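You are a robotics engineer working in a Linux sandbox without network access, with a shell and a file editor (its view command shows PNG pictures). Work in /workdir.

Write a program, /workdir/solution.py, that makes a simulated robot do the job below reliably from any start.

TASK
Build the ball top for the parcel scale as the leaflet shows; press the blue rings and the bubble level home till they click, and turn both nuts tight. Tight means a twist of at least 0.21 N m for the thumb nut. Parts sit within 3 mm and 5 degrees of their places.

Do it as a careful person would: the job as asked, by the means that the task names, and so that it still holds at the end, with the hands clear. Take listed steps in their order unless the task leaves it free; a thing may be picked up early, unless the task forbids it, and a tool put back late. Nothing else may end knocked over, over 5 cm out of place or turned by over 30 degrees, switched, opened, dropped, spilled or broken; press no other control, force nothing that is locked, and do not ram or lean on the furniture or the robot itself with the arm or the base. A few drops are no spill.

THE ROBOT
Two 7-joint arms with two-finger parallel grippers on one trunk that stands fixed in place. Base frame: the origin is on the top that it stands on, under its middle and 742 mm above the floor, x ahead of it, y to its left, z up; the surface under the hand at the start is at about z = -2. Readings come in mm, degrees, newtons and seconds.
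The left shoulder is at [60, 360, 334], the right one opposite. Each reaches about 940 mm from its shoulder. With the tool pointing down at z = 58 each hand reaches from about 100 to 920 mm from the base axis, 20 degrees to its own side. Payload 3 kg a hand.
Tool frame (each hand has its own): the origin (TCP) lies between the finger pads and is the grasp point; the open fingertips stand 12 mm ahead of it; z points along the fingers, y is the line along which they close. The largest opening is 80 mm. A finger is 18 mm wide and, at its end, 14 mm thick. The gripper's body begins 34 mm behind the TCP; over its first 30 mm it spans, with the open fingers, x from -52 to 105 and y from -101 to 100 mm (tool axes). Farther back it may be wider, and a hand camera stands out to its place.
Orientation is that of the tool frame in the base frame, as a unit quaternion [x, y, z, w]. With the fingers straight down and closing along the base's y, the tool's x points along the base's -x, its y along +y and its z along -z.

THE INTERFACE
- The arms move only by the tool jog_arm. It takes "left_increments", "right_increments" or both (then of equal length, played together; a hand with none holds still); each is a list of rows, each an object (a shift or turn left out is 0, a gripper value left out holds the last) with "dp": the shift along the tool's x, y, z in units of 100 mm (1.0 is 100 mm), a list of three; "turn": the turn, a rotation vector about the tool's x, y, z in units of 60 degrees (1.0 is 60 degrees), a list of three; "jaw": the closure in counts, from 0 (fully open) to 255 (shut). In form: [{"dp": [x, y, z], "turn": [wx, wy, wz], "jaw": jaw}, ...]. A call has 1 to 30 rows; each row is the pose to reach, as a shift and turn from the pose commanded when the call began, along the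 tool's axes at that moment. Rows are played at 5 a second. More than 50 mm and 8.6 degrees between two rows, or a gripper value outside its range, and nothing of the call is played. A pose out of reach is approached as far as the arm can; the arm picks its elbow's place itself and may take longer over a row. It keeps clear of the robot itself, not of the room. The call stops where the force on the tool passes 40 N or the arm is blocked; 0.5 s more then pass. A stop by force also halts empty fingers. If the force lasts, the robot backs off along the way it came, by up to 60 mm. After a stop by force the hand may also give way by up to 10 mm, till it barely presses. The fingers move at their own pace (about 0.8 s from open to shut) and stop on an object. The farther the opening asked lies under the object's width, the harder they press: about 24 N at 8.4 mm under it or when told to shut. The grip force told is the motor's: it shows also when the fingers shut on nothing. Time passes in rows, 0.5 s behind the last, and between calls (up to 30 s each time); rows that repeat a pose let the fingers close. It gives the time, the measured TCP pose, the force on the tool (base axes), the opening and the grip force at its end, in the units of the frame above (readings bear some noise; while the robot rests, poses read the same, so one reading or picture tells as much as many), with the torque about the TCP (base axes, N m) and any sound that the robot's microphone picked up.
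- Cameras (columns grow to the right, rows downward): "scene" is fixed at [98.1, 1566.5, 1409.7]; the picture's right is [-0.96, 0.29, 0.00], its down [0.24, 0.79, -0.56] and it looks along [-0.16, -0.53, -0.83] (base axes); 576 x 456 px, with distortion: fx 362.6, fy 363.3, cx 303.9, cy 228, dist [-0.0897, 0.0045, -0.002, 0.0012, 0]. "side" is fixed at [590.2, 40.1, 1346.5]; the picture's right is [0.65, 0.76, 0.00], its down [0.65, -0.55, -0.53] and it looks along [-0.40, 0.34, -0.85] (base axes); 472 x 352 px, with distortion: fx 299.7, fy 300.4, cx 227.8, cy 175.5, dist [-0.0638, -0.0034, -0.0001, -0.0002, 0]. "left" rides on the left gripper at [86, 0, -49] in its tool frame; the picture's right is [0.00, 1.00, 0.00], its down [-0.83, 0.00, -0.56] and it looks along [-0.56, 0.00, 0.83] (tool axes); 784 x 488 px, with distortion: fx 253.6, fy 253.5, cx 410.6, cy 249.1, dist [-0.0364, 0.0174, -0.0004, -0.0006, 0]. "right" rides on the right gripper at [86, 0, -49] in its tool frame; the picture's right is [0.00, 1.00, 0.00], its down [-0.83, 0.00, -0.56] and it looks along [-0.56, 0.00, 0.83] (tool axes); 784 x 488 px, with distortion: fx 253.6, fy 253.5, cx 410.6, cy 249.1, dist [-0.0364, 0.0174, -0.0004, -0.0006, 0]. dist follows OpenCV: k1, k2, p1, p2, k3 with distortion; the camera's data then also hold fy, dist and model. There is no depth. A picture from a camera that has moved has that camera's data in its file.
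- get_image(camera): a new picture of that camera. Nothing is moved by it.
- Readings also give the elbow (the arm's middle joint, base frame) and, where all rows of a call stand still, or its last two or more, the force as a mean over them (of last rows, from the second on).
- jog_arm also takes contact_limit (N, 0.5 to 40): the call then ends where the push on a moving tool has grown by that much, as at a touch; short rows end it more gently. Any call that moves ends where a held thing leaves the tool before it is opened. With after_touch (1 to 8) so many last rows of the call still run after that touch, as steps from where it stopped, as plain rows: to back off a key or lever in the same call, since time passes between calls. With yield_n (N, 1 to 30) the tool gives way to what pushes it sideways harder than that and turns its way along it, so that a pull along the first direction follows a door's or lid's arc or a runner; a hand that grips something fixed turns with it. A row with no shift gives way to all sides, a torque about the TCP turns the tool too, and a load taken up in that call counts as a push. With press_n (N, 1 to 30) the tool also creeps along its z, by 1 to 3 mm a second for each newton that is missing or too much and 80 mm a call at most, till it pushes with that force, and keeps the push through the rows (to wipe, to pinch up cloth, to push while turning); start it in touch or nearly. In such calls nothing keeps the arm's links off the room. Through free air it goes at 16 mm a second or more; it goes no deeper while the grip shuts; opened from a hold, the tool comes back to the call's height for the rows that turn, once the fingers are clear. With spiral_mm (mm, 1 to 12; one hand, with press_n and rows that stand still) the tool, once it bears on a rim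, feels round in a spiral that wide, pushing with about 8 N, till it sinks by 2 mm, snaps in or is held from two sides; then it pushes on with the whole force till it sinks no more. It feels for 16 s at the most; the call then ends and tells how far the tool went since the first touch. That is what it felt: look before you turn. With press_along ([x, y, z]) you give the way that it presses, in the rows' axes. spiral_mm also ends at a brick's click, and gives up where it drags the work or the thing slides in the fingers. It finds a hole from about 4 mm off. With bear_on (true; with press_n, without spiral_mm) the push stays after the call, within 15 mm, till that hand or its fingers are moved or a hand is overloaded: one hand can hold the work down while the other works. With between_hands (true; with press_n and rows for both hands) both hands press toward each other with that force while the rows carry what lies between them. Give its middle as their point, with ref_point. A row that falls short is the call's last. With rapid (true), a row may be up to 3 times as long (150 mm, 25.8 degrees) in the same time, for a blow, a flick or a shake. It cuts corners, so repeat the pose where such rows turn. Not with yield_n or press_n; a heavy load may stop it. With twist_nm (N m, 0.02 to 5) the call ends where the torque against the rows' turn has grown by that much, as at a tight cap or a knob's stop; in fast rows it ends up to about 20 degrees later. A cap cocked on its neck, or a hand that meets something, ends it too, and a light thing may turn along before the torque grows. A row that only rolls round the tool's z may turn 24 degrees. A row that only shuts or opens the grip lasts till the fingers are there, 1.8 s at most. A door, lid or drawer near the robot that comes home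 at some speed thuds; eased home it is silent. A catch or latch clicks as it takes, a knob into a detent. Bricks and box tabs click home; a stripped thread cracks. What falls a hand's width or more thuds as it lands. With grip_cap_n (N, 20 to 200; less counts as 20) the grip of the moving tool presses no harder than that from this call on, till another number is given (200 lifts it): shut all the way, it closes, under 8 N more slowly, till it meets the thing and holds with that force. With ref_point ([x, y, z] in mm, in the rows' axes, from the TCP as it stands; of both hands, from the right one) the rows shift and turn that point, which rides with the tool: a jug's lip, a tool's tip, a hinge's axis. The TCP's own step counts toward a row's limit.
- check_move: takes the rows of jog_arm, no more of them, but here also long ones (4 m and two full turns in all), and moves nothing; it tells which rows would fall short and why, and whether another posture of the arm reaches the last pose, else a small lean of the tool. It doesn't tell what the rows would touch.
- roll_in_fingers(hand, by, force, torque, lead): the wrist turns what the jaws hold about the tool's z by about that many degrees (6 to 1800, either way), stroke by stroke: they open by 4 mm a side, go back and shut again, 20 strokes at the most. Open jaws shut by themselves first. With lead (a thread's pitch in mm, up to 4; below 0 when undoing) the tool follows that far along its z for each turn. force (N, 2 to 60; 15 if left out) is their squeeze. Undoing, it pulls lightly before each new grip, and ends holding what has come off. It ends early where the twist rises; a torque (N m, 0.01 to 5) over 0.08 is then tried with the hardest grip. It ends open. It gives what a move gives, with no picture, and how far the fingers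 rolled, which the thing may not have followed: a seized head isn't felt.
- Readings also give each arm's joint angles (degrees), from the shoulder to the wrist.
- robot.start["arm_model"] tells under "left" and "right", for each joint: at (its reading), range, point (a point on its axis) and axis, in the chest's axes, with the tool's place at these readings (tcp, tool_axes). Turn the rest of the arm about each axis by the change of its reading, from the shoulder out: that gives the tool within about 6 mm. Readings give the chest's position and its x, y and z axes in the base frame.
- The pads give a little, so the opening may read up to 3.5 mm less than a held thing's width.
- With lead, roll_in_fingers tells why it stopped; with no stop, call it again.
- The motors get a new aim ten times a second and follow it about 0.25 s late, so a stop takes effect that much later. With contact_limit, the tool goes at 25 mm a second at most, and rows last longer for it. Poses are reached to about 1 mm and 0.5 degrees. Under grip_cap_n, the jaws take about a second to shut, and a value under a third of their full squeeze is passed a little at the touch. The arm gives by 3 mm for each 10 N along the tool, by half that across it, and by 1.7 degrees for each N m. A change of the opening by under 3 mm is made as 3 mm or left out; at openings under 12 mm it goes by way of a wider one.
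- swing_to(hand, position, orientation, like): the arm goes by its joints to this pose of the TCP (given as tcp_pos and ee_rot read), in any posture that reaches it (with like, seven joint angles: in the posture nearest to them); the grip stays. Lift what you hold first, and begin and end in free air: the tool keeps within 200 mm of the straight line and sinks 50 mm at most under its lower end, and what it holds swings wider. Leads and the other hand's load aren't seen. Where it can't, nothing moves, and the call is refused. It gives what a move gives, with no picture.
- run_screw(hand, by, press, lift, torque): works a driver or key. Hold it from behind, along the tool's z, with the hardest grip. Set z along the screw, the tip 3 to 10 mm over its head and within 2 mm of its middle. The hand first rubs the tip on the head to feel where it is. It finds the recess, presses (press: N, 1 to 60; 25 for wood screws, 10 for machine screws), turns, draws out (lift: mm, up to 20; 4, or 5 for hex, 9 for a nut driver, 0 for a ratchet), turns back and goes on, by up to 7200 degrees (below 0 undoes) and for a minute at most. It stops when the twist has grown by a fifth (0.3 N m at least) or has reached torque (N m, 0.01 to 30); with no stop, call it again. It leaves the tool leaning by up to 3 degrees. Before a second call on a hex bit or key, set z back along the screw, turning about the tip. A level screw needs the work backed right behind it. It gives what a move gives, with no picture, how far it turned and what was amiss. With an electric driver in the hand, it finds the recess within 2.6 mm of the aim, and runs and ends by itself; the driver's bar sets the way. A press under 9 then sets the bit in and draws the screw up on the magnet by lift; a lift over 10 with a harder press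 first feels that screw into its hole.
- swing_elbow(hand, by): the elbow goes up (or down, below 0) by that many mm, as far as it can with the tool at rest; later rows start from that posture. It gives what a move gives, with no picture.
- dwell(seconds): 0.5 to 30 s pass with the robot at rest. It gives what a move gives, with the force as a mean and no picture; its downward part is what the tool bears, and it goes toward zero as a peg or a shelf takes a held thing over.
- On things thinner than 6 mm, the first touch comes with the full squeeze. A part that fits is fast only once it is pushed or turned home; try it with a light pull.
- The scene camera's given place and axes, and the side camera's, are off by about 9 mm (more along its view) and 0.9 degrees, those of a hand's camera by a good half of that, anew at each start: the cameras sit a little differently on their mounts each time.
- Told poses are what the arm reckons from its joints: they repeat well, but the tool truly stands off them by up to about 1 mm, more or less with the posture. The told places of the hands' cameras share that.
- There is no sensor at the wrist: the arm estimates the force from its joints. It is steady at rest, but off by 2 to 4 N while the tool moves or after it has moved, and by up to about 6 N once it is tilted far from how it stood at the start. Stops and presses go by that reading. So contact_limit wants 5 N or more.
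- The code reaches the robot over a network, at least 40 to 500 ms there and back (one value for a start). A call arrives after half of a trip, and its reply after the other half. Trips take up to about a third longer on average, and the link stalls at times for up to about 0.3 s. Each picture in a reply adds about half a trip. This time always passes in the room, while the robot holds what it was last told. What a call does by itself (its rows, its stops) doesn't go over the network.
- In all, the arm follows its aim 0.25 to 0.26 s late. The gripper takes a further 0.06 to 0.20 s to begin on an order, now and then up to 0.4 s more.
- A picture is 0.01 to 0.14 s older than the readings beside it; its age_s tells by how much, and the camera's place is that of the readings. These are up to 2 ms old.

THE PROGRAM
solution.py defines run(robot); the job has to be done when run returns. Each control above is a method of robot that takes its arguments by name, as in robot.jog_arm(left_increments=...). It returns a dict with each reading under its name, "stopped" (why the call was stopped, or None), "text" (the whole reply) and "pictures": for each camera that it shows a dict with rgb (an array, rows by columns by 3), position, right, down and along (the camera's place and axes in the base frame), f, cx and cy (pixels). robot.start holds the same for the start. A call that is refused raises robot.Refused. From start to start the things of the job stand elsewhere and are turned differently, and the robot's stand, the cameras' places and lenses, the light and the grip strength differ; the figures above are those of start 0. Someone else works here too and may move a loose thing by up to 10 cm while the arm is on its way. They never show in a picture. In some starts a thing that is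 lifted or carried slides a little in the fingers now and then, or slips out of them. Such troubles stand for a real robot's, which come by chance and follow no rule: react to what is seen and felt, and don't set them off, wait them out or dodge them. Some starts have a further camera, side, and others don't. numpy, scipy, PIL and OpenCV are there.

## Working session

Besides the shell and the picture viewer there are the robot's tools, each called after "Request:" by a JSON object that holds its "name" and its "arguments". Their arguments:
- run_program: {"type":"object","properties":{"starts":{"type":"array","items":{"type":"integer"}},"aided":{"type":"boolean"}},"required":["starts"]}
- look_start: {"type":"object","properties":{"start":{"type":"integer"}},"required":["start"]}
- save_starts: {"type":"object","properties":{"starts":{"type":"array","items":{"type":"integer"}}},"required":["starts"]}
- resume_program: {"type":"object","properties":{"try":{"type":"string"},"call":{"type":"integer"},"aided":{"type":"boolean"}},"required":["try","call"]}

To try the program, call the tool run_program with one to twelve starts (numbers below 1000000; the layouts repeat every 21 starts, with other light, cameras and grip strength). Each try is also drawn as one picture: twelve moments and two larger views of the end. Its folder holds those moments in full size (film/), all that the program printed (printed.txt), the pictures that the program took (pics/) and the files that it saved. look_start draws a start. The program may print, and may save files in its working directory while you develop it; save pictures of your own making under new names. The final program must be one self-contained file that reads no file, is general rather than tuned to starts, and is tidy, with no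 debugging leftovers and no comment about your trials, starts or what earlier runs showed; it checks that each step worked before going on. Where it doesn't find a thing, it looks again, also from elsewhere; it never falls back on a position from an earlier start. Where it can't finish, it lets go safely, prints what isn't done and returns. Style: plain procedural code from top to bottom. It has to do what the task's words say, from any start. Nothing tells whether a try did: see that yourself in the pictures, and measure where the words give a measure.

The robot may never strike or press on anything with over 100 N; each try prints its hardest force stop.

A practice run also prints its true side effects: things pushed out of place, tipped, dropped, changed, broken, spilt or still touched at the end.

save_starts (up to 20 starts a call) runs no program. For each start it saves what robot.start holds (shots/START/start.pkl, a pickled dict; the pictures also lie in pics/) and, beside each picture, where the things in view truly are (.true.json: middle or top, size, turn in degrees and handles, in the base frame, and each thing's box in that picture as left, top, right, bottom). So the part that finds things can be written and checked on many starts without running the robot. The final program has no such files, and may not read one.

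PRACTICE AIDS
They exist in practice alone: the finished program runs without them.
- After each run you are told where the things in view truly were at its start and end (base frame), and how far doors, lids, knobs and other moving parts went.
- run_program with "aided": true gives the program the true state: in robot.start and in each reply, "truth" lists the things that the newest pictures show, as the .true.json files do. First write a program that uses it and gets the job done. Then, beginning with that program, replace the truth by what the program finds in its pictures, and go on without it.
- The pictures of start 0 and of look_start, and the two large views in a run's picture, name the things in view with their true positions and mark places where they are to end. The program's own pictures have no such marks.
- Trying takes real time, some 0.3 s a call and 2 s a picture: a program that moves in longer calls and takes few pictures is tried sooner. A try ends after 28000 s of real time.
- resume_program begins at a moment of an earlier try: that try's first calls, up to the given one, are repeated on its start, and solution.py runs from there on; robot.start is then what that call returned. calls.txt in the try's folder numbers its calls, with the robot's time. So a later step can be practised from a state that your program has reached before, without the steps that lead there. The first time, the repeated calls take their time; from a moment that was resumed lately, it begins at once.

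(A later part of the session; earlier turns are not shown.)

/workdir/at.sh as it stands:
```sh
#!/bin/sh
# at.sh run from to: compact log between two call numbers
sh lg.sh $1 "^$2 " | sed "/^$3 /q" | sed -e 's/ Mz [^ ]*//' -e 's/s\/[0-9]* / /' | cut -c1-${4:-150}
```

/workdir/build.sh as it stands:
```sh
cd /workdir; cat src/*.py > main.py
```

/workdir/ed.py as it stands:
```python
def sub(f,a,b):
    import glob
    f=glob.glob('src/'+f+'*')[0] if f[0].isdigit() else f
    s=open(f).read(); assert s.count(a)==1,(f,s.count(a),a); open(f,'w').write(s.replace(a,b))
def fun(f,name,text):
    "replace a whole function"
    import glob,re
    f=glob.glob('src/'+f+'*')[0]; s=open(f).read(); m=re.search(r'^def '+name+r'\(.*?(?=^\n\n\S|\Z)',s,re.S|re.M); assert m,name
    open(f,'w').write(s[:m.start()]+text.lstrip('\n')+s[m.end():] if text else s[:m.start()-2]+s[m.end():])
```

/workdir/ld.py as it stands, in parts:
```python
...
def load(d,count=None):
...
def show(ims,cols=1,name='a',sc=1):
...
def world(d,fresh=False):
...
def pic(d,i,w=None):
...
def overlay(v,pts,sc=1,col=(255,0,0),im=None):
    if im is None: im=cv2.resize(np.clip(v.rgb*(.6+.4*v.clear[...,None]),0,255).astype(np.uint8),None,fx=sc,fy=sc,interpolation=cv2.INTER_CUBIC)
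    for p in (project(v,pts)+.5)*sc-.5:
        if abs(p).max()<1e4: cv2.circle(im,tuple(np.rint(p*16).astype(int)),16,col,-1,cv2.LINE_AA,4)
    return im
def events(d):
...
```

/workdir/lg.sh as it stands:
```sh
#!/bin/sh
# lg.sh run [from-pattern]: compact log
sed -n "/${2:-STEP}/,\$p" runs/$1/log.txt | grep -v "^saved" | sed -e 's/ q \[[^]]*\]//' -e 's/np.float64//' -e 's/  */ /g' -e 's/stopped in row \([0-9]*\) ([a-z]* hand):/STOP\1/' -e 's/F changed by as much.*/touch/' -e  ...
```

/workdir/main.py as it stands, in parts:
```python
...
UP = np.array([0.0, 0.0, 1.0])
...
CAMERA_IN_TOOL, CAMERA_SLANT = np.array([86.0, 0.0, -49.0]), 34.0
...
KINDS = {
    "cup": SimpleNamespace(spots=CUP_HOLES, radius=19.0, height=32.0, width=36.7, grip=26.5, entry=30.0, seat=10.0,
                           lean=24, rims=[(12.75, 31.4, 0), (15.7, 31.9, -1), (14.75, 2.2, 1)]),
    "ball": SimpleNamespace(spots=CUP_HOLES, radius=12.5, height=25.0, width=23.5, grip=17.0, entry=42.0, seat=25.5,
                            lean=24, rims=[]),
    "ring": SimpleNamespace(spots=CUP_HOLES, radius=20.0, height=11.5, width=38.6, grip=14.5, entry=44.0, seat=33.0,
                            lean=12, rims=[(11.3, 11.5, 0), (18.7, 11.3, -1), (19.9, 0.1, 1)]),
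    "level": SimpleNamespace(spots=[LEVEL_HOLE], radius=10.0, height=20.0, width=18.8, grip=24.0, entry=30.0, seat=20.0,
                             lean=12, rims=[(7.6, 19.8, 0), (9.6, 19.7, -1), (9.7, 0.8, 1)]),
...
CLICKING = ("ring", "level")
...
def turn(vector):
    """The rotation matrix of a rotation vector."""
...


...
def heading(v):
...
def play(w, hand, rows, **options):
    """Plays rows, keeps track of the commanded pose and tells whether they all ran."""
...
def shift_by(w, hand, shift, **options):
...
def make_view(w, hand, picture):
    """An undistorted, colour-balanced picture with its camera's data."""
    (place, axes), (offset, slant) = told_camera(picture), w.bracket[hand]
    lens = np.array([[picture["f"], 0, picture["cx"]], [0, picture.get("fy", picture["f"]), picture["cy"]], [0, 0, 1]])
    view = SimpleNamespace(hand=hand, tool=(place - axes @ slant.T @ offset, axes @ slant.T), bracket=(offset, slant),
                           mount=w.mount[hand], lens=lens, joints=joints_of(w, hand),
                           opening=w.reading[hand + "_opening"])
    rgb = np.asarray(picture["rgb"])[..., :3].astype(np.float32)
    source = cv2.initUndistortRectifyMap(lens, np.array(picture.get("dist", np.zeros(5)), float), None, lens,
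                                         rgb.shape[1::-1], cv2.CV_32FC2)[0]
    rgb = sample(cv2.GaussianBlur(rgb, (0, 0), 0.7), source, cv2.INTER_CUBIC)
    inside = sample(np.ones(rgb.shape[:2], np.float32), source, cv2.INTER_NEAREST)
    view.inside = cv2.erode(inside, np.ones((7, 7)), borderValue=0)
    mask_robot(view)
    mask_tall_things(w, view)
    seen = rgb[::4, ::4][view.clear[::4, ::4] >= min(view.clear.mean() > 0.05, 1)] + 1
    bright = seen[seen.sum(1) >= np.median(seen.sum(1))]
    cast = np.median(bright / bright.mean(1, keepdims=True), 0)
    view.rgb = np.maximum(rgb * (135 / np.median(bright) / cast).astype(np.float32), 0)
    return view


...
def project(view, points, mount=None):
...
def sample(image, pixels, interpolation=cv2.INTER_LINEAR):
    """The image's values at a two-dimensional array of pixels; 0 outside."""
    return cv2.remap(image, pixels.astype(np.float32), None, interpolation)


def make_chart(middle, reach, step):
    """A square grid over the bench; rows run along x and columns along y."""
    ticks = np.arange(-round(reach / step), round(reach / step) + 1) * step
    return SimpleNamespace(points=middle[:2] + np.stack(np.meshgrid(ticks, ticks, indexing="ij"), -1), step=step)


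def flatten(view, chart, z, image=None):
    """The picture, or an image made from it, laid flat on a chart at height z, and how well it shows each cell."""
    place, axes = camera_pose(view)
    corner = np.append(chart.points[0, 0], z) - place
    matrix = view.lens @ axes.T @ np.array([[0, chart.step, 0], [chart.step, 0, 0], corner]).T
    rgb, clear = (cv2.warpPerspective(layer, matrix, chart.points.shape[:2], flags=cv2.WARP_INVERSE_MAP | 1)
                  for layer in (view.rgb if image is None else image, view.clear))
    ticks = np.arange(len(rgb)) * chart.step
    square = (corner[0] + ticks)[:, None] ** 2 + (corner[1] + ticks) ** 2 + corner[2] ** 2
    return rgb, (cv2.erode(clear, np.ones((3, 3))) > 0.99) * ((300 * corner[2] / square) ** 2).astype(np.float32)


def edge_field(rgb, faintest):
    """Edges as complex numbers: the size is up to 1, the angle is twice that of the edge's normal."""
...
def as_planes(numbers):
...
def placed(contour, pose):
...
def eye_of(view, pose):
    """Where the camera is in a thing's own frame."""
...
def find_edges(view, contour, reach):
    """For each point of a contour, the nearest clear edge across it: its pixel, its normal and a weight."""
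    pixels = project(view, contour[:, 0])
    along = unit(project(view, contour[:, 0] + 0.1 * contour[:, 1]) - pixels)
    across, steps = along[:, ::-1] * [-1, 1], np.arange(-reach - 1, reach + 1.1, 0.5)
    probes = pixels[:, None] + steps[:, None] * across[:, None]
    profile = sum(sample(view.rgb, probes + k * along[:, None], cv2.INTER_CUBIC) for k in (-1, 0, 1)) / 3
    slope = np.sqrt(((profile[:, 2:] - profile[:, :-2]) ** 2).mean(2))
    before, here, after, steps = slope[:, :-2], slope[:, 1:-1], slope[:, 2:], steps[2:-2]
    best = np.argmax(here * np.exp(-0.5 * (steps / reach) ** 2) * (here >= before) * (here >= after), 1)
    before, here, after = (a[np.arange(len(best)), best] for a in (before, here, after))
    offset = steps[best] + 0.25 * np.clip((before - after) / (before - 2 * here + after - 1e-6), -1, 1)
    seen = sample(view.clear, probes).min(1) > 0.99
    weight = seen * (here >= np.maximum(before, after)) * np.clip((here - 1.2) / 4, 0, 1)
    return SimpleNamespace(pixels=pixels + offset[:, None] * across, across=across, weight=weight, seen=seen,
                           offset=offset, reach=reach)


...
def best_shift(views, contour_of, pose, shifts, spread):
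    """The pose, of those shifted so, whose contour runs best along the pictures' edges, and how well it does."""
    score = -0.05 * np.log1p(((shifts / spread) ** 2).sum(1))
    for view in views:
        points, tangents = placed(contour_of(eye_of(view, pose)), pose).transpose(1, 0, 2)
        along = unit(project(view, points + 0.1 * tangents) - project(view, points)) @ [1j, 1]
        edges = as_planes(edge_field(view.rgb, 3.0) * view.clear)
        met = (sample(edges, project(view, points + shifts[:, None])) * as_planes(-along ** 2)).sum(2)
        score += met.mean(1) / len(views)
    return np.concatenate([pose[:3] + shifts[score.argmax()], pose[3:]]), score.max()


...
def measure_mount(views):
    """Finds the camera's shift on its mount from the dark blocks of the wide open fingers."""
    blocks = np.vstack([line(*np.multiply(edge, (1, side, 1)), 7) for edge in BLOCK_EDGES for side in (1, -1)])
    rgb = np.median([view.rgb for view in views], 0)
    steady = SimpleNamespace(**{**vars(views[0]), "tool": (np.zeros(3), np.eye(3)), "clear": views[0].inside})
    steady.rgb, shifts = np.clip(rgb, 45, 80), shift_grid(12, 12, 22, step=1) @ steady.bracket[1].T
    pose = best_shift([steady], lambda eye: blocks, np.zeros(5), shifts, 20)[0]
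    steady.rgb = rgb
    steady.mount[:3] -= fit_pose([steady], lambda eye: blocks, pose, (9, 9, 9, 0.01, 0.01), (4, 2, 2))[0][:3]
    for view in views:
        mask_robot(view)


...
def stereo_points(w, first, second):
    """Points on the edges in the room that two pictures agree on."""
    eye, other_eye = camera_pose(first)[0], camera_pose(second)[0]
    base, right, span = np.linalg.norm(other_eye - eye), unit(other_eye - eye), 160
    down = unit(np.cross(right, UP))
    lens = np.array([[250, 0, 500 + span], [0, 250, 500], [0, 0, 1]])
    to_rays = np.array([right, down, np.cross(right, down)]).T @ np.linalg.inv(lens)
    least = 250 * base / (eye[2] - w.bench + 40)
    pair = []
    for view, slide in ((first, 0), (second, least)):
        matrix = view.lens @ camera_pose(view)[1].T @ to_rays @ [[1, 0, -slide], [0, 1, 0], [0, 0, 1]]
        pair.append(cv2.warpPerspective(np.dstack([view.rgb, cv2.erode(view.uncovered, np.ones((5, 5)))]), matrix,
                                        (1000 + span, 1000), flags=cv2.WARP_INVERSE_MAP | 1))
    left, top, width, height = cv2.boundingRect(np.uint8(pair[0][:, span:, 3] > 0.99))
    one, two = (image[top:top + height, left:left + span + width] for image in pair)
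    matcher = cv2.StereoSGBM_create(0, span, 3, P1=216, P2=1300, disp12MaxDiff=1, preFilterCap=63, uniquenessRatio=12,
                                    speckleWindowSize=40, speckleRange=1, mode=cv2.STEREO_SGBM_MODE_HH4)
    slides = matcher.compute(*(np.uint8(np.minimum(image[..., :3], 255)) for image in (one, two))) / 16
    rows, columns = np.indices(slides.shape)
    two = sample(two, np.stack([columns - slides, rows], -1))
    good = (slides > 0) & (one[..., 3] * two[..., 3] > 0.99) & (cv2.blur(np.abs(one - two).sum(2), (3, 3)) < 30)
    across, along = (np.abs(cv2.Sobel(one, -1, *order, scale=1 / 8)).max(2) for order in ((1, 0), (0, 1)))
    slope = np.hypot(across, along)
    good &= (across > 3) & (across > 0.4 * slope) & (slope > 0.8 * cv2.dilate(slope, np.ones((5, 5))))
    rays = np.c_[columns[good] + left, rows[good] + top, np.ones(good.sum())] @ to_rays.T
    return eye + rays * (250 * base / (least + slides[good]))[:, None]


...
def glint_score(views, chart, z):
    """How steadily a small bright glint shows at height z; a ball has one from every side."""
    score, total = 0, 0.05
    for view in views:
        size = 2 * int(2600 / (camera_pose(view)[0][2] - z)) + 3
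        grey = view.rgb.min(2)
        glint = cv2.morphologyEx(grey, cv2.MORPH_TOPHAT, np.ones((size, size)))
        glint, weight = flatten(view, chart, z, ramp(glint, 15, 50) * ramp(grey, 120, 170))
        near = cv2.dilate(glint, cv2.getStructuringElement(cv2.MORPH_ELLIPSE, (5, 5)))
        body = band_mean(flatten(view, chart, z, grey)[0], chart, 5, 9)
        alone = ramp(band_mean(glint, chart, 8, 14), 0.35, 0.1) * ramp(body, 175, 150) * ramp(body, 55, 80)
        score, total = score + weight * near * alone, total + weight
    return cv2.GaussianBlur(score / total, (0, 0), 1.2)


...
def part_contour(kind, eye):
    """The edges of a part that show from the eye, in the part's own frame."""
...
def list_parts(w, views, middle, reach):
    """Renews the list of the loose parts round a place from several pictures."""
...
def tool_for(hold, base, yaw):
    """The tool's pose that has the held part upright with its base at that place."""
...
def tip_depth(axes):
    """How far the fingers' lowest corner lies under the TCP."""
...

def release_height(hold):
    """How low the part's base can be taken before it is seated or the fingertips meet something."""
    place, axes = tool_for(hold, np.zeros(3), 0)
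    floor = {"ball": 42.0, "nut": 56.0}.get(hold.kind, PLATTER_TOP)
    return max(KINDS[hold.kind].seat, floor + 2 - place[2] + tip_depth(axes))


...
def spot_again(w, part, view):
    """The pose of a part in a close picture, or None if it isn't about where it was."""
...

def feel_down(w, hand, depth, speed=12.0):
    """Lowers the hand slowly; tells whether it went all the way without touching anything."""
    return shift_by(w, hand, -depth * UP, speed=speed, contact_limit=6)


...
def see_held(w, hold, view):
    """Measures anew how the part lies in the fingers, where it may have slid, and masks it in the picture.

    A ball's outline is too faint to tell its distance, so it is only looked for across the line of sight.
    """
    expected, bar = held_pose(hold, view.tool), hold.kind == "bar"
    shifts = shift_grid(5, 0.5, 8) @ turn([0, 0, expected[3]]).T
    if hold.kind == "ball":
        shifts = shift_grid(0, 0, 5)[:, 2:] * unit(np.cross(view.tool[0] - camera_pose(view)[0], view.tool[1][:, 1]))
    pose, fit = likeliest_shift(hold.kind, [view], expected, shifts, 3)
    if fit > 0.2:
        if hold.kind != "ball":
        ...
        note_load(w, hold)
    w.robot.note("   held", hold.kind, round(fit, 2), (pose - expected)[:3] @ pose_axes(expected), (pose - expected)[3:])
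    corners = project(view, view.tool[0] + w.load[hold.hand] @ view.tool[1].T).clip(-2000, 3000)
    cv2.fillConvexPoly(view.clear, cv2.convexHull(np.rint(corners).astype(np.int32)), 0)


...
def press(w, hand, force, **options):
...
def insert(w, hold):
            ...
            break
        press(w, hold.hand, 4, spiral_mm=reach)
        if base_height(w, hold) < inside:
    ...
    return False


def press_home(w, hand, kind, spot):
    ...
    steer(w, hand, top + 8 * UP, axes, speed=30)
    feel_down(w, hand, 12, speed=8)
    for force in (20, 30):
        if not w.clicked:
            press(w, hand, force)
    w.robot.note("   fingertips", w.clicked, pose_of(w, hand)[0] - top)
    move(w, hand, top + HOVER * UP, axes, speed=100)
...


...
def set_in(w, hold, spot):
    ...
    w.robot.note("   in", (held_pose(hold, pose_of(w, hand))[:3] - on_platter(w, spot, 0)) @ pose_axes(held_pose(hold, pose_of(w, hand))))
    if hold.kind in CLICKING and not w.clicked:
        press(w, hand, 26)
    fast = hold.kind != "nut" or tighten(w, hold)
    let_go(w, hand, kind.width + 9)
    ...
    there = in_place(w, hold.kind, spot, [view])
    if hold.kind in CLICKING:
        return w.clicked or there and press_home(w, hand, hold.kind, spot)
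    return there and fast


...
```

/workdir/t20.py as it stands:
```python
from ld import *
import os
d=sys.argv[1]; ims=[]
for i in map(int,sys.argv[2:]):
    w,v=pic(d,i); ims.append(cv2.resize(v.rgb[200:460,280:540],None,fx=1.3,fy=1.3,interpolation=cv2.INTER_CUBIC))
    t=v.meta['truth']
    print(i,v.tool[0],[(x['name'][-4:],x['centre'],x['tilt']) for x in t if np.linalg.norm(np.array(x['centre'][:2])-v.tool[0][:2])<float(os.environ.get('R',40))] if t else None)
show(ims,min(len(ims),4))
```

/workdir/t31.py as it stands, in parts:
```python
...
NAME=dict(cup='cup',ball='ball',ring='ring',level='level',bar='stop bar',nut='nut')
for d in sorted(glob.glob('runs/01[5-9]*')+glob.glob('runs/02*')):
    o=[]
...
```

```bash
cd /workdir; free -m; cat /sys/fs/cgroup/memory.max /sys/fs/cgroup/memory.events 2>/dev/null; tail -3 runs/028_start{0,7,10}/printed.txt; tail -n 2 runs/028_start{0,7,10}/log.txt | cut -c1-120; python sm.py 028 | cut -c1-700; grep -H "passed its" runs/028*/log.txt | sed -e 's/ q \[[^]]*\]//' -e 's/  */ /g' | cut -c6-260
```

```text
               total        used        free      shared  buff/cache   available
Mem:            3984         361        3581          13         263        3622
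Swap:              0           0           0
==> runs/028_start0/log.txt <==
61 84s/110 swing l [758.5 825.  314.6] F [-2  1  1] Mz -0.25 op 80.0 q [ -31   50    0   52  -20   60 -132] dq 1
62 pic 28 left

==> runs/028_start7/log.txt <==
23 36s/34 swing l [ 416.  -103.2  522.7] F [1 1 0] Mz -0.21 op 80.1 q [45 -1  8 95 -2 77 11] dq 7
24 pic 9 left

==> runs/028_start10/log.txt <==
64 104s/180 swing l [628.2 561.2 328.4] F [-1  2  0] Mz 0.0 op 79.9 q [-12   9  -4 109 -15  62 -90] dq 4
65 pic 29 left
028_start0 
028_start1 |cu|cu SLIP@92 FAIL@92 looka|cu|cu|cu|cu|ba|ba|ba|ba|ba|ri|ri|ri|ri-12|ri-12|les|ba|nu 900:F-0.28 1800:T0.02 2450:T-0.12 2480:T-0.19|nu 2110:T-0.29 2140:T0.09
028_start10 
028_start11 |cus|cu|cus HIT@120|cu|cu|ba|ba|ba|ba12|ba held[2 0 3 0 0]|ri|ri|ri|ri|ri|le-12 held[ 4 0 -2 0 0]s|ba SLIP@382 FAIL@382 looka|ba looka|ba|nu 2110:T-0.11 2140:T-0.13|nus 300:T-0.02 600:T0.02 2410:T-0.07 2440:T-0.33
028_start14 |cu|cu-12|cu|cu|cu|ba|ba|ba|ba|ba|ri|ri|ri|ri|ri-12|les|ba|nus 2290:T-0.14 2320:T-0.28|nu 2090:T-0.11 2120:T-0.24
028_start15 
028_start16 
028_start17 |cus|cus HIT@102 HIT@103|cus|cuR|cu-12|ba|ba|ba|ba held[2 0 3 0 0]|ba-24|ri HIT@284|ri|ri|ri|ris|le|ba looka|bas(0.57)|nu 2390:T0.18 2420:T-0.19|nu 2090:T-0.02 2120:T0.01
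028_start18 
028_start2 |cus HIT@84|cu held[-2 0 3 0 0]|cu held[0 0 2 0 0]|cu|cu|ba|ba|ba|ba|ba|ri|ri|ri|ri|ri-12|les|ba|nu 600:T0.02 2410:T-0.12 2440:T-0.29|nu12~|nu 2100:T-0.12 2130:T-0.12
028_start4 
028_start7 
028_start11/log.txt:120 220s/418 jog_a l press=4 spira=3 [482.3 493. 38. ] F [ 0 0 -1] Mz 0.22 op 36.1 the left tool went since the first touch: [-0.6, -0.2, -9.2] stopped in row 8 (left hand): F passed its limit at 89 N (the readings are from after the s
028_start17/log.txt:102 198s/386 jog_a l press=4 spira=3 [338.5 10.2 45.1] F [ 1 -4 3] Mz 0.06 op 36.6 the left tool went since the first touch: [0.3, -1.1, -5.6] stopped in row 8 (left hand): F passed its limit at 90 N (the readings are from after the st
028_start17/log.txt:103 199s/388 jog_a l conta=6 [337.9 11. 40. ] F [ 1 -1 2] Mz 0.12 op 36.2 stopped in row 2 (left hand): F passed its limit at 101 N (the readings are from after the stop); cp is now th
028_start17/log.txt:284 509s/658 jog_a l press=26 [370.1 168.2 39.3] F [ 0 -1 0] Mz 0.1 op 38.4 heard: snap stopped in row 7 (left hand): F passed its limit at 119 N (the readings are from after the stop); cp is now th
028_start2/log.txt:84 168s/344 jog_a l press=4 spira=3 [529.8 467.6 39.7] F [-1 1 -1] Mz -0.02 op 36.1 stopped in row 8 (left hand): F passed its limit at 52 N (the readings are from after the stop); cp is now thetail: option used in invalid context -- 3
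```

```bash
cd /workdir && sh at.sh 028_start17 92 106 200; echo; sh at.sh 028_start17 273 287 200; echo; sh at.sh 028_start11 113 122 200; grep -h "press=26" runs/02[58]*/log.txt | sed -e 's/ q \[[^]]*\]//' -e 's/  */ /g' | awk '{print}' | cut -c1-110 | sed -e 's/.*\[[^ ]* [^ ]* \([^]]*\)\] F/\1 F/' -e 's/Mz.*op//' | tr '\n' ';'
```

```text
92 182 l [375.1 365.3 22.8] F [0 0 2] op 36.8 
93 184 l [375.1 365.2 103.2] F [0 -2 -1] op 36.8 
94 187 swing l [338.5 10.4 103.3] F [-1 -1 0] op 36.6 dq 2
95 pic 34 left
 held cup 0.7 [0.7 0.2 0.1] [0. 0.]
 platter 0.97 [-0.5 -0.7 -0.3 -0.1]
96 189 l [338. 11.1 70.3] F [0 0 -1] op 36.6 
97 pic 35 left
 held cup 0.81 [-0.1 -0. -0.] [0. 0.]
 platter 0.99 [-0. 0.2 0.5 0.1]
98 190 l [337. 11.1 62.6] F [0 -1 1] op 36.6 
99 191 l [338.5 11.1 56.8] F [1 -1 0] op 36.6 
 off [0.7 0.3 3.9]
100 193 l conta=6 [338.2 11. 50.6] F [0 0 2] op 36.6 STOP5 touch
101 195 l conta=6 [338.2 11.1 50.5] F [1 0 2] op 36.6 STOP3 touch
 base 27.6
102 198 l press=4 spira=3 [338.5 10.2 45.1] F [1 -4 3] op 36.6 went: [0.3, -1.1, -5.6] STOP8 F passed its limit at 90 N 
103 199 l conta=6 [337.9 11. 40.] F [1 -1 2] op 36.2 STOP2 F passed its limit at 101 N 
 base 17.1
 in [0.3 -0.1 17.1]
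104 202 l [338.4 11.6 40.1] F [0 -1 3] op 46.0 
105 203 l [337.9 11.9 101.6] F [-1 -1 2] op 46.0 
106 pic 36 left

273 488 l conta=6 [122.6 -18.9 11.1] F [2 0 1] op 51.8 
274 489 l [122.5 -18.9 10.9] F [2 0 1] op 38.8 
275 492 l [122. -18.7 91.1] F [2 0 -1] op 38.8 
276 497 swing l [368.4 168.3 105.2] F [1 -1 2] op 38.8 dq 3
277 pic 73 left
 held ring 0.71 [-0.7 0.1 0.2] [0. -0.]
 platter 0.73 [1.6 0.1 -0.1 -0.1]
278 499 l [370.4 168.6 72.9] F [-1 -2 1] op 38.8 
279 pic 74 left
 held ring 0.72 [0.2 0. -0.1] [0. -0.]
 platter 0.7 [-0.1 -0.5 -0.2 0.]
280 501 l [371.3 168.4 65.1] F [0 -1 0] op 38.8 
281 502 l [370. 168.6 58.9] F [1 -1 0] op 38.8 
 off [-0.3 0.2 4.]
282 504 l conta=6 [370.3 168.5 45.5] F [0 0 4] op 38.8 STOP7 touch
283 506 l conta=6 [370.1 168.6 45.5] F [1 0 2] op 38.8 STOP1 touch
 base 34.6
 in [-0.2 0.2 34.6]
284 509 l press=26 [370.1 168.2 39.3] F [0 -1 0] op 38.4 heard: snap STOP7 F passed its limit at 119 N 
285 511 l [370.5 168.4 40.2] F [2 -1 1] op 48.4 
286 513 l [369.9 168.3 104.8] F [0 -3 1] op 48.4 
287 pic 75 left

113 pic 39 left
 held cup 0.74 [0. 0.2 1.5] [-0. 0.]
 platter 0.9 [-0.2 0.2 0.1 0.]
114 211 l [481.9 493.2 67.5] F [0 0 0] op 36.3 
115 pic 40 left
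 held cup 0.82 [-0.4 -0. 0.1] [0. 0.]
 platter 0.89 [0.1 -0.1 0.3 0.]
116 212 l [482.2 491.5 59.9] F [0 1 0] op 36.3 
117 214 l [483. 492.2 53.3] F [0 1 0] op 36.3 
 off [0.5 0.3 3.6]
118 215 l conta=6 [482.8 493.2 47.5] F [1 0 0] op 36.1 STOP5 touch
119 216 l conta=6 [482.6 493.5 47.1] F [1 -1 -1] op 36.1 STOP3 touch
 base 27.4
120 220 l press=4 spira=3 [482.3 493. 38.] F [0 0 -1] op 36.1 went: [-0.6, -0.2, -9.2] STOP8 F passed its limit at 89 N 
 in [-0.5 0.3 18.3]
121 222 l [482. 492.8 37.6] F [0 0 0] op 46.0 
122 224 l [482.1 492.5 99.6] F [2 0 0] op 46.0 
42.8 F [-5 -6 27]  38.2 heard: snap;43.3 F [-7 -3 27]  39.0 heard: snap;41.3 F [-2 -3 22]  38.6 heard: snap;45.3 F [-7 -5 27]  38.9 heard: snap;44.6 F [-4 -6 28]  39.0 heard: snap;39.8 F [-6 -5 27]  18.6 heard: snap;41.3 F [-4 6 26]  39.1 heard: snap;41.4 F [-4 6 26]  39.1 heard: snap;41.4 F [-4 4 26]  39.3 heard: snap;41.3 F [-8 3 27]  39.3 heard: snap;44.1 F [-4 13 26]  38.4 heard: snap;42.  F [-2 -3 24]  18.5 heard: snap;40.5 F [-4 5 27]  38.5 heard: snap;38.7 F [-1 6 27]  39.2 heard: snap;38.1 F [-4 5 27]  39.2 heard: snap;40.  F [-5 3 23]  38.5 heard: snap;39.7 F [-1 1 28]  38.9 heard: snap;35.1 F [ 0 4 27]  18.3 heard: snap;41.1 F [-9 -2 25]  38.6 heard: snap;35.3 F [-6 -3 27]  39.2 heard: snap;41.3 F [-7 -3 25]  38.1 heard: snap;40.4 F [-6 -3 26]  38.1 heard: snap;41.4 F [-5 -2 25]  38.9 heard: snap;43.5 F [-7 -4 26]  38.9 heard: snap;42.3 F [-7 0 26]  39.1 heard: snap;43.1 F [-7 -4 27]  38.6 heard: snap;43.9 F [-7 -6 26]  37.7 heard: snap;42.  F [-8 -1 26]  39.1 heard: snap;39.6 F [-7 -4 24]  18.4 heard: snap;47.4 F [-6 2 26]  38.1 heard: snap;46.6 F [-6 6 28]  39.1 heard: snap;47.5 F [-3 6 25]  38.9 heard: snap;48.3 F [-1 1 30]  38.4 heard: snap;48.5 F [-6 5 27]  38.7 heard: snap;43.8 F [ 0 3 25]  18.3 heard: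 snap;39.3 F [ 0 -1 0] ped in row 7 (left;39.5 F [ 0 3 21]  39.0 heard: snap;39.3 F [-4 3 23]  38.8 heard: snap;45.2 F [-6 -2 29]  39.0 heard: snap;39.2 F [-4 2 23]  39.2 heard: snap;39.8 F [-1 4 25]  18.6 heard: snap;43.8 F [-10 -2 26]  38.6 heard: snap;37.8 F [-5 4 23]  38.9 heard: snap;41.7 F [-9 0 25]  38.2 heard: snap;39.8 F [-6 0 24]  39.1 heard: snap;38.9 F [-5 4 24]  38.6 heard: snap;37.7 F [-8 -2 27]  18.6 heard: snap;
```

```bash
cd /workdir && sh at.sh 028_start1 89 93 170; echo; sh at.sh 028_start11 379 436 170 | grep -v "swing.*op 79\|pic"; echo;  sh lg.sh 028_start17 "STEP bar" | sed '/looked/q' | grep -v "swing.*op 79\|pic" | cut -c1-170 | tail -22
```

```text
89 173 l [360.5 784.7 41.] F [1 1 0] op 50.1 
90 175 l conta=6 [360.3 784.7 19.7] F [0 0 1] op 50.1 
91 176 l [360.3 784.7 19.9] F [0 0 2] op 36.1 
92 179 l [361.1 784.8 99.6] F [1 0 0] op 0.0 STOP5 the held thing left the tool; cp is now the measured one
FAILED
93 181 l [361.1 784.8 99.4] F [1 0 0] op 80.1 

379 661 l [738.1 635.2 38.9] F [2 -1 0] op 32.4 
380 663 l conta=6 [738. 635. 16.5] F [0 0 0] op 32.4 
381 664 l [737.9 635. 16.3] F [0 0 1] op 19.6 
382 666 l [738.1 634.9 74.2] F [1 0 -1] op 0.0 STOP4 the held thing left the tool; cp is now the measured one
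FAILED
383 668 l [738.4 635. 74.5] F [1 0 0] op 80.0 
384 672 swing l [705.8 622.1 230.6] F [1 0 -1] op 80.0 dq 0
386 675 swing l [714.6 660.8 230.4] F [2 0 0] op 80.0 dq 0
388 678 swing l [682.8 637.9 236.1] F [2 -1 0] op 80.0 dq 2
390 681 swing l [700.6 594.1 236.2] F [1 0 0] op 80.0 dq 0
392 683 swing l [739.9 600.1 230.5] F [1 1 0] op 80.0 dq 0
 platter 0.84 [0.1 -0.4 -0.2 -0.2]
 looked about 5 [('bar', 713.0, 594.0, 0.9)]
STEP bar (0, 70) [713.5 593.8 -5.3] left 4.8 True 32.0 pitch 0
394 686 l [739.8 600.2 230.1] F [1 1 0] op 31.7 
395 688 swing l [739.3 637.2 96.9] F [1 -1 1] op 31.7 dq 1
397 690 l [740.1 637.6 47.2] F [0 0 1] op 31.7 
398 692 l [739.7 637.4 38.6] F [1 -1 1] op 31.7 
399 694 l conta=6 [739.1 637.2 16.7] F [0 0 1] op 31.7 
400 695 l [739.2 637.1 17.] F [0 0 2] op 19.6 
401 697 l [740.1 637.1 96.1] F [1 0 -3] op 19.6 
402 700 swing l [574.6 498.3 133.8] F [2 0 -2] op 19.6 dq 1
 held bar 0.35 [-0.4 0.1 0.5] [-0.1 -0.1]
 platter 0.0 [0. 0. 0. 0.]
404 707 swing l [514.3 695.5 97.7] F [1 0 0] op 19.6 dq 1
405 708 l [514.6 696.1 32.5] F [2 0 -2] op 19.6 
406 711 l conta=6 [514.7 695.6 16.8] F [0 1 2] op 19.6 STOP9 touch
407 713 l [514.7 695.5 16.7] F [1 0 1] op 28.5 
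408 715 l [514.3 695.7 97.8] F [3 -1 -1] op 28.5 
409 716 l [514.4 695.8 97.5] F [3 -1 0] op 80.0 
410 720 swing l [528.6 501.3 207.2] F [1 0 0] op 80.0 dq 0
412 723 swing l [468.2 517.1 230.6] F [2 0 -1] op 80.0 dq 2
414 725 swing l [434.4 497.2 235.7] F [2 0 -1] op 80.0 dq 2
416 728 swing l [448.4 452.4 235.6] F [2 0 -1] op 80.0 dq 2
418 730 swing l [487.1 454.1 229.6] F [2 0 0] op 80.0 dq 3
 platter 0.93 [-0.1 0. 0.3 0.]
 looked about 5 []
STEP bar (0, 70) [489.4 738.8 -5.2] left 0.3 True 32.0 pitch 0
420 734 l [487.6 454.5 229.6] F [1 -2 -1] op 31.7 
421 736 swing l [489.2 739.1 96.4] F [1 1 0] op 31.7 dq 0
423 738 l [490. 739.3 46.9] F [1 0 1] op 31.7 
424 739 l [488.9 739. 38.8] F [1 -2 1] op 31.7 
425 741 l conta=6 [488.7 738.9 17.4] F [2 0 0] op 31.7 
426 742 l [488.8 738.8 17.6] F [1 -1 1] op 19.6 
427 745 l [488.8 739.4 96.7] F [1 0 -1] op 19.6 
428 747 swing l [550.1 454.6 134.6] F [2 1 -2] op 19.6 dq 0
 held bar 0.31 [0. 0. 0.1] [-0. 0.]
 platter 0.83 [0. 0. 0.3 0.]
430 748 l [550.4 454.6 103.3] F [1 -1 -1] op 19.6 
 held bar 0.33 [-0. 0. -0.1] [-0. 0.1]
 platter 0.88 [0. -0.1 0.1 0.]
432 750 l [550.4 454.9 95.] F [2 -1 1] op 19.6 
433 751 l [550.6 454.8 88.8] F [2 0 0] op 19.6 
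 off [-0. -0.2 3.6]
434 756 l conta=6 [550.6 455. 48.9] F [1 1 0] op 19.6 
 base 30.7
 in [0.1 -0.1 30.7]
435 757 l [550.4 455.5 48.7] F [1 1 1] op 28.5 
436 759 l [550.1 455.5 135.4] F [1 -1 1] op 28.5 

STEP bar (0, 70) [539.4 259.8 -3.6] left 10.8 True 32.0 pitch 0
396 718s/887 l [270.1 105.9 92.1] F [0 -2 0] Mz -0.02 op 31.6 
397 720s/888 swing l [510.9 196.5 98.2] F [0 -2 0] Mz 0.2 op 31.6 dq 1
399 722s/890 l [510.2 196.1 48.3] F [1 -1 2] Mz 0.2 op 31.6 
400 723s/890 l [510. 195.5 41.] F [1 -1 1] Mz 0.09 op 31.6 
401 726s/891 l conta=6 [510.4 195.4 18.4] F [-1 -2 0] Mz 0.11 op 31.6 
402 727s/892 l [510.5 195.3 18.6] F [0 -2 0] Mz 0.14 op 19.6 
403 729s/895 l [509.9 195.6 98.9] F [0 -2 0] Mz 0.18 op 19.6 
404 731s/896 swing l [387.5 11.6 135.8] F [0 -1 0] Mz 0.14 op 19.6 dq 1
 held bar 0.39 [-0.8 -0.3 0.1] [-0. -0.2]
 platter 0.09 [-0. -0.3 0. 0.2]
406 738s/904 swing l [179. -130.4 179.2] F [2 1 0] Mz 0.17 op 19.6 dq 6
407 739s/905 swing l [179.8 -130.1 99.9] F [2 -1 -2] Mz 0.22 op 19.6 dq 1
408 741s/907 l [179.9 -130.5 34.7] F [-1 -1 0] Mz 0.3 op 19.6 
409 744s/909 l conta=6 [180. -130.8 18.6] F [0 -2 1] Mz 0.19 op 19.6 STOP9 touch
410 746s/910 l [180. -130.8 18.5] F [0 -2 1] Mz 0.18 op 28.8 
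411 748s/911 l [179.1 -129.8 99.7] F [2 -1 -1] Mz -0.04 op 28.8 
412 750s/912 l [179.3 -129.9 99.4] F [2 -1 -1] Mz -0.03 op 79.6 
 platter 0.91 [0.7 -0.6 -0. 0.]
 looked about 5 []
```

```bash
cd /workdir && cat > t35.py <<'E'
from ld import *
import resource,tracemalloc,main
def rss(): return resource.getrusage(0).ru_maxrss//1024
for n in 'stereo_points count_votes find_boards find_wall measure_mount fit_platter spot_platter list_parts best_shift map_room'.split():
    def mk(f,n):
        def g(*a,**k):
            r0=rss(); r=f(*a,**k)
            if rss()>r0+10: print(n,r0,'->',rss())
            return r
        return g
    f=mk(getattr(main,n),n); setattr(main,n,f); import ld; setattr(ld,n,f)
print(rss())
w,low,hi=world('runs/028_start1',True); print(rss())
main.list_parts(w,low,w.platter,540); print(rss())
E
python t35.py; ps aux --sort=-rss | head -5 | cut -c1-200; cat runs/028_start0/printed.txt; ls runs/028_start0; du -sh runs; df -h . | tail -1
```

```text
94
best_shift 467 -> 515
measure_mount 467 -> 515
runs/028_start1 high [405.42 522.65  23.41 259.53   0.  ] [-2.52 -2.49 -4.84  0.24  0.02  0.02]
measure_mount 515 -> 702
stereo_points 702 -> 837
stereo_points 845 -> 860
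stereo_points 860 -> 891
map_room 702 -> 893
    all [405.2  521.89  23.05 259.43   0.  ] [-2.48 -2.41 -4.87  0.31  0.04  0.04] tall 273.83173
893
893
USER       PID %CPU %MEM    VSZ   RSS TTY      STAT START   TIME COMMAND
root         1  0.3  0.3  65488 13640 ?        S<Ll Jan03   0:54 /process_api --firecracker-init --addr 0.0.0.0:2024 --max-ws-buffer-size 32768 --block-local-connections --log-vsock-port 5002 --contro
agent     6543  0.0  0.1   7112  4228 ?        R    02:08   0:00 ps aux --sort=-rss
agent      450  0.0  0.0   5996  3484 ?        Ss   Jan03   0:00 bash /dev/fd/3
calls.txt
film
film.png
log.txt
meta.pkl
pics
printed.txt
solution.py
1.4G	runs
/dev/vda        252G  3.0G   79G   4% /
```

```bash
cd /workdir
python - <<'E'
from ed import *
sub('40','''    inside = sample(np.ones(rgb.shape[:2], np.float32), source, cv2.INTER_NEAREST)
    view.inside = cv2.erode(inside, np.ones((7, 7)), borderValue=0)''','''    inside = sample(np.ones(rgb.shape[:2]), source, cv2.INTER_NEAREST)
    view.inside = cv2.erode(np.uint8(inside), np.ones((7, 7)), borderValue=0)''')
sub('40',"view.rgb = np.maximum(rgb * (135 / np.median(bright) / cast).astype(np.float32), 0)","view.rgb = np.float16(np.maximum(rgb, 0) * np.float32(135 / np.median(bright) / cast))")
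sub('40',"cv2.remap(image, pixels.astype(np.float32), None, interpolation)","cv2.remap(np.float32(image), np.float32(pixels), None, interpolation)")
sub('40','''    rgb, clear = (cv2.warpPerspective(layer, matrix, chart.points.shape[:2], flags=cv2.WARP_INVERSE_MAP | 1)
                  for layer in (view.rgb if image is None else image, view.clear))''','''    rgb, clear = (warp(layer, matrix, chart.points.shape[:2]) for layer in (view.rgb if image is None else image, view.clear))''')
sub('40','''def make_chart(''','''def warp(image, matrix, size):
    return cv2.warpPerspective(np.float32(image), matrix, size, flags=cv2.WARP_INVERSE_MAP | cv2.INTER_LINEAR)


def make_chart(''')
sub('40','''    profile = sum(sample(view.rgb, probes + k * along[:, None], cv2.INTER_CUBIC) for k in (-1, 0, 1)) / 3
''','''    rgb = np.float32(view.rgb)
    profile = sum(sample(rgb, probes + k * along[:, None], cv2.INTER_CUBIC) for k in (-1, 0, 1)) / 3
''')
sub('40','''        edges = as_planes(edge_field(view.rgb, 3.0) * view.clear)
        met = (sample(edges, project(view, points + shifts[:, None])) * as_planes(-along ** 2)).sum(2)
        score += met.mean(1) / len(views)''','''        edges = as_planes(edge_field(np.float32(view.rgb), 3.0) * view.clear)
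        met = [(sample(edges, project(view, points + batch[:, None])) * as_planes(-along ** 2)).sum(2).mean(1)
               for batch in np.array_split(shifts, 8)]
        score += np.concatenate(met) / len(views)''')
sub('40',"rgb = np.median([view.rgb for view in views], 0)","rgb = np.median([view.rgb for view in views[::len(views) // 12 + 1]], 0)")
sub('55','''        pair.append(cv2.warpPerspective(np.dstack([view.rgb, cv2.erode(view.uncovered, np.ones((5, 5)))]), matrix,
                                        (1000 + span, 1000), flags=cv2.WARP_INVERSE_MAP | 1))''','''        pair.append(warp(np.dstack([view.rgb, cv2.erode(view.uncovered, np.ones((5, 5)))]), matrix, (1000 + span, 1000)))''')
sub('55','''    slides = matcher.compute(*(np.uint8(np.minimum(image[..., :3], 255)) for image in (one, two))) / 16
''','''    strips = zip(*(np.array_split(np.uint8(np.minimum(image[..., :3], 255)), 4) for image in (one, two)))
    slides = np.vstack([matcher.compute(*strip) for strip in strips]) / 16
''')
sub('80','''    corners = project(view, view.tool[0] + w.load[hold.hand] @ view.tool[1].T).clip(-2000, 3000)
''','''    ahead = w.load[hold.hand][w.load[hold.hand][:, 0] < CAMERA_IN_TOOL[0] + 30]
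    corners = project(view, view.tool[0] + ahead @ view.tool[1].T).clip(-2000, 3000)
''')
E
sed -i 's/cv2.resize(v.rgb\[200:460,280:540\]/cv2.resize(np.float32(v.rgb[200:460,280:540])/' t20.py; sh build.sh; cp runs/028_start1/world.pkl /tmp/w_old.pkl; time python t35.py; python - <<'E'
import pickle,numpy as np
a=pickle.load(open('/tmp/w_old.pkl','rb')); b=pickle.load(open('/workdir/runs/028_start1/world.pkl','rb'))
print((np.abs(a['room']-b['room'])>10).sum(),(a['room']>5).sum(),a['wall'],b['wall'])
E
```

```text
94
runs/028_start1 high [405.42 522.65  23.41 259.53   0.  ] [-2.52 -2.49 -4.84  0.24  0.03  0.02]
measure_mount 244 -> 277
stereo_points 277 -> 357
map_room 277 -> 377
    all [405.21 521.89  23.03 259.43   0.  ] [-2.49 -2.41 -4.85  0.31  0.04  0.04] tall 273.57184
377
998 183235 (array([ 0.97333294, -0.229397  ]), np.float64(700.3749826210535)) (array([ 0.97432761, -0.22513486]), np.float64(703.1855349563004))Traceback (most recent call last):
  File "/workdir/t35.py", line 14, in <module>
    main.list_parts(w,low,w.platter,540); print(rss())
    ~~~~~~~~~~~~~~~^^^^^^^^^^^^^^^^^^^^^
  File "/workdir/t35.py", line 7, in g
    r0=rss(); r=f(*a,**k)
                ~^^^^^^^^
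  File "/workdir/main.py", line 1120, in list_parts
    for pose, score in spot_parts(w, kind, views, chart, wanted, free) if wanted > 0 else ():
                       ~~~~~~~~~~^^^^^^^^^^^^^^^^^^^^^^^^^^^^^^^^^^^^^
  File "/workdir/main.py", line 1094, in spot_parts
    places, scores = peaks(part_score(w, kind, views, chart, w.bench) * free, chart, 1.4 * KINDS[kind].radius, count)
                           ~~~~~~~~~~^^^^^^^^^^^^^^^^^^^^^^^^^^^^^^^^
  File "/workdir/main.py", line 1024, in part_score
    return np.max([glint_score(views, chart, base + z) for z in (19, 25)], 0)
                   ~~~~~~~~~~~^^^^^^^^^^^^^^^^^^^^^^^^
  File "/workdir/main.py", line 1012, in glint_score
    glint = cv2.morphologyEx(grey, cv2.MORPH_TOPHAT, np.ones((size, size)))
cv2.error: OpenCV(4.12.0) /io/opencv/modules/imgproc/src/morph.simd.hpp:756: error: (-213:The function/feature is not implemented) Unsupported data type (=7) in function 'getMorphologyRowFilter'


real	0m31.876s
user	0m36.942s
sys	0m5.532s
```

```bash
cd /workdir && python - <<'E'
from ed import *
sub('60',"grey = view.rgb.min(2)","grey = np.float32(view.rgb).min(2)")
E
sh build.sh; sed -i "s#sorted(glob.glob('runs/01\[5-9\]\*')+glob.glob('runs/02\*'))#sys.argv[1:]#" t31.py; python t31.py runs/028_start{1,2,11,14,17} | sed 's/ [0-9]*:/ /g'; python t35.py | tail -3
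```

```text
028_start1 cu(0,0,0) cu(0,0,0) cu(0,1,0) cu(0,1,0) cu(-1,0,0) cu(-1,1,0) cu(0,0,0) cu(0,-1,0) cu(0,1,0) cu(0,1,0) ba(1,1,) ba(0,1,) ba(2,0,) ba(2,0,) ba(0,0,) ba(0,0,) ba(0,0,) ba(0,1,) ba(1,1,) ba(1,1,) ri(1,-1,0) ri(0,-1,0) ri(0,0,0) ri(0,0,0) ri(-1,-1,0) ri(-1,-1,0) ri-12(0,1,0) ri-12(1,1,0) ri-12(-1,-1,0) ri-12(-1,0,0) ba(0,0,0) ba(1,1,0)
028_start2 cu(0,1,0) cu(1,1,0) cu(1,2,0) cu(0,2,1) cu(-1,2,0) cu(-1,0,0) cu(0,0,0) cu(0,0,0) cu(-1,2,0) cu(0,1,0) ba(1,0,) ba(1,0,) ba(0,0,) ba(1,1,) ba(1,2,) ba(1,2,) ba(1,-1,) ba(1,-1,) ba(1,-1,) ba(0,-1,) ri(1,-2,0) ri(1,-1,0) ri(0,0,0) ri(0,1,0) ri(1,-1,0) ri(1,-1,0) ri-12(1,1,0) ri-12(1,1,0) ba(-26,0,0) ba(-26,0,0)
028_start11 cu(-1,-1,0) cu(0,0,0) cu(0,1,0) cu(0,1,0) cu(1,2,0) cu(1,1,0) cu(-2,1,0) cu(-2,1,0) cu(0,0,0) cu(1,0,0) ba(2,1,) ba(2,0,) ba(2,0,) ba(1,0,) ba(0,1,) ba(0,0,) ba12(0,1,) ba12(0,0,) ba(-5,1,) ba(-5,1,) ri(0,1,0) ri(0,0,0) ri(0,-1,0) ri(1,0,0) ri(0,-1,0) ri(-1,-2,0) ri(0,0,0) ri(0,1,0) ba(0,0,0) ba(0,0,0)
028_start14 cu(-2,1,0) cu(-1,0,0) cu-12(-1,2,0) cu-12(-1,0,0) cu(-2,0,0) cu(-2,0,0) cu(0,0,0) cu(-1,0,0) cu(0,0,0) cu(-1,1,0) ba(0,1,) ba(0,0,) ba(-1,-2,) ba(-2,-2,) ba(0,-1,) ba(1,-1,) ba(2,1,) ba(2,2,) ba(0,-2,) ba(0,-2,) ri(0,0,0) ri(0,0,0) ri(0,0,0) ri(1,1,0) ri(1,0,0) ri(0,0,0) ri(-1,0,0) ri(-1,-1,0) ri-12(-1,1,0) ri-12(-1,0,0) ba(-1,0,0) ba(-1,1,0)
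028_start17 cu(0,0,0) cu(0,-1,0) cu(-1,-1,0) cu(-1,1,0) cu(1,0,0) cu(1,0,0) cu(0,-1,0) cu(0,-1,0) cu-12(1,2,0) cu-12(1,1,0) ba(2,1,) ba(2,0,) ba(0,0,) ba(0,0,) ba(1,1,) ba(1,1,) ba(4,7,) ba(4,7,) ba-24(1,0,) ba-24(0,0,) ri(0,1,0) ri(0,0,0) ri(1,1,0) ri(2,0,0) ri(1,1,0) ri(1,1,0) ri(0,-1,0) ri(0,-1,0) ri(1,0,0) ri(1,0,0) ba(26,0,0) ba(26,1,0)
    all [405.21 521.89  23.03 259.43   0.  ] [-2.49 -2.41 -4.85  0.31  0.04  0.04] tall 273.57184
377
386
```

```bash
cd /workdir && python - <<'E'
from ed import *
sub('00',"width=36.7, grip=26.5,","width=31.0, grip=37.5,")
sub('00',"width=38.6, grip=14.5,","width=38.6, grip=15.5,")
sub('00',"width=18.8, grip=24.0,","width=18.8, grip=25.0,")
sub('00',"width=23.5, grip=17.0,","width=23.5, grip=17.5,")
fun('70','release_height','''
def release_height(hold):
    """How low the part's base is taken: to its seat, but a ball only till the fingertips are near the cup's rim."""
    place, axes = tool_for(hold, np.zeros(3), 0)
    return KINDS["ball"].entry + 3 - place[2] + tip_depth(axes) if hold.kind == "ball" else KINDS[hold.kind].seat
''')
fun('70','feel_down','''
def feel_down(w, hand, depth, speed=12.0, force=6):
    """Lowers the hand slowly; tells whether it went all the way without meeting that force."""
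    return shift_by(w, hand, -depth * UP, speed=speed, contact_limit=force)
''')
fun('80','press','''
def push_till_click(w, hand):
    """Pushes down from a touch, harder each time, with no more travel than the arm's give and the click take up."""
    for force in (12, 20, 30):
        if not w.clicked:
            feel_down(w, hand, 2.5 + 0.25 * force, speed=5, force=force)
''')
sub('80',"press(w, hold.hand, 4, spiral_mm=reach)","play(w, hold.hand, [{}] * 8, press_n=4, spiral_mm=reach, press_along=(-hold.axes[:, 2]).tolist())")
sub('80','''    feel_down(w, hand, 12, speed=8)
    for force in (20, 30):
        if not w.clicked:
            press(w, hand, force)
''','''    feel_down(w, hand, 12, speed=5)
    push_till_click(w, hand)
''')
sub('80','''    if hold.kind in CLICKING and not w.clicked:
        press(w, hand, 26)
''','''    if hold.kind in CLICKING:
        push_till_click(w, hand)
''')
E
sh build.sh; grep -n "^saved" runs/028_start17/log.txt | head -3; echo /workdir/runs/028_start17/state$(grep "^saved" runs/028_start17/log.txt | head -1 | cut -d' ' -f2).z > resume.txt; cat resume.txt
```

```text
66:saved 65
98:saved 85
132:saved 106
/workdir/runs/028_start17/state65.z
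```

```bash
cd /workdir && cat > t36.py <<'E'
# collects ball pictures (close look and held) with truth
from ld import *
out=[]
for d in sys.argv[1:]:
  for i,kind,spot,nxt in events(d):
    if kind!='ball' or nxt not in('seen','held'): continue
    w,v=pic(d,i); p,R=v.tool
    c=[x for x in v.meta['truth'] if x['name']=='steel ball']
    if not c: continue
    x=min(c,key=lambda x:np.linalg.norm((np.array(x['centre'])-p)[:2 if nxt=='seen' else 3]))
    if np.linalg.norm((np.array(x['centre'])-p)[:2])>9: continue
    part=min(w.parts,key=lambda q:np.linalg.norm((q.pose[:2]-p[:2]))); v.meta=None
    out.append((d[5:],i,nxt,v,np.array(x['centre'],float),part.pose.copy(),w.bench))
pickle.dump(out,open('balls.pkl','wb')); print(len(out))
E
python t36.py runs/025_start{8,12,13} runs/028_start{1,2,11,14,17}; cat > t37.py <<'E'
from ld import *
B=pickle.load(open('balls.pkl','rb')); ims=[]; w=SimpleNamespace(robot=SimpleNamespace(note=lambda *a:0))
for d,i,nxt,v,c,pose,bench in B:
    if nxt!='seen': continue
    q=spot_again(w,SimpleNamespace(kind='ball',pose=pose),v); T=turn([0,0,heading(-v.tool[1][:,0])])
    e=(q[:3]+12.5*UP-c)@T; sc=4
    im=overlay(v,placed(part_contour('ball',eye_of(v,q)),q)[:,0],sc); m=(project(v,c)*sc).astype(int); im=im[m[1]-100:m[1]+100,m[0]-100:m[0]+100].copy()
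    cv2.putText(im,f"{e[0]:.0f} {e[1]:.0f} {e[2]:.0f} h{c[2]-bench:.0f}",(2,14),0,.55,(255,255,0),2); ims.append(im)
show(ims,8,sc=.9)
E
sed -i 's/np.clip(v.rgb\*/np.clip(np.float32(v.rgb)*/' ld.py; python t37.py
```

```text
120
```

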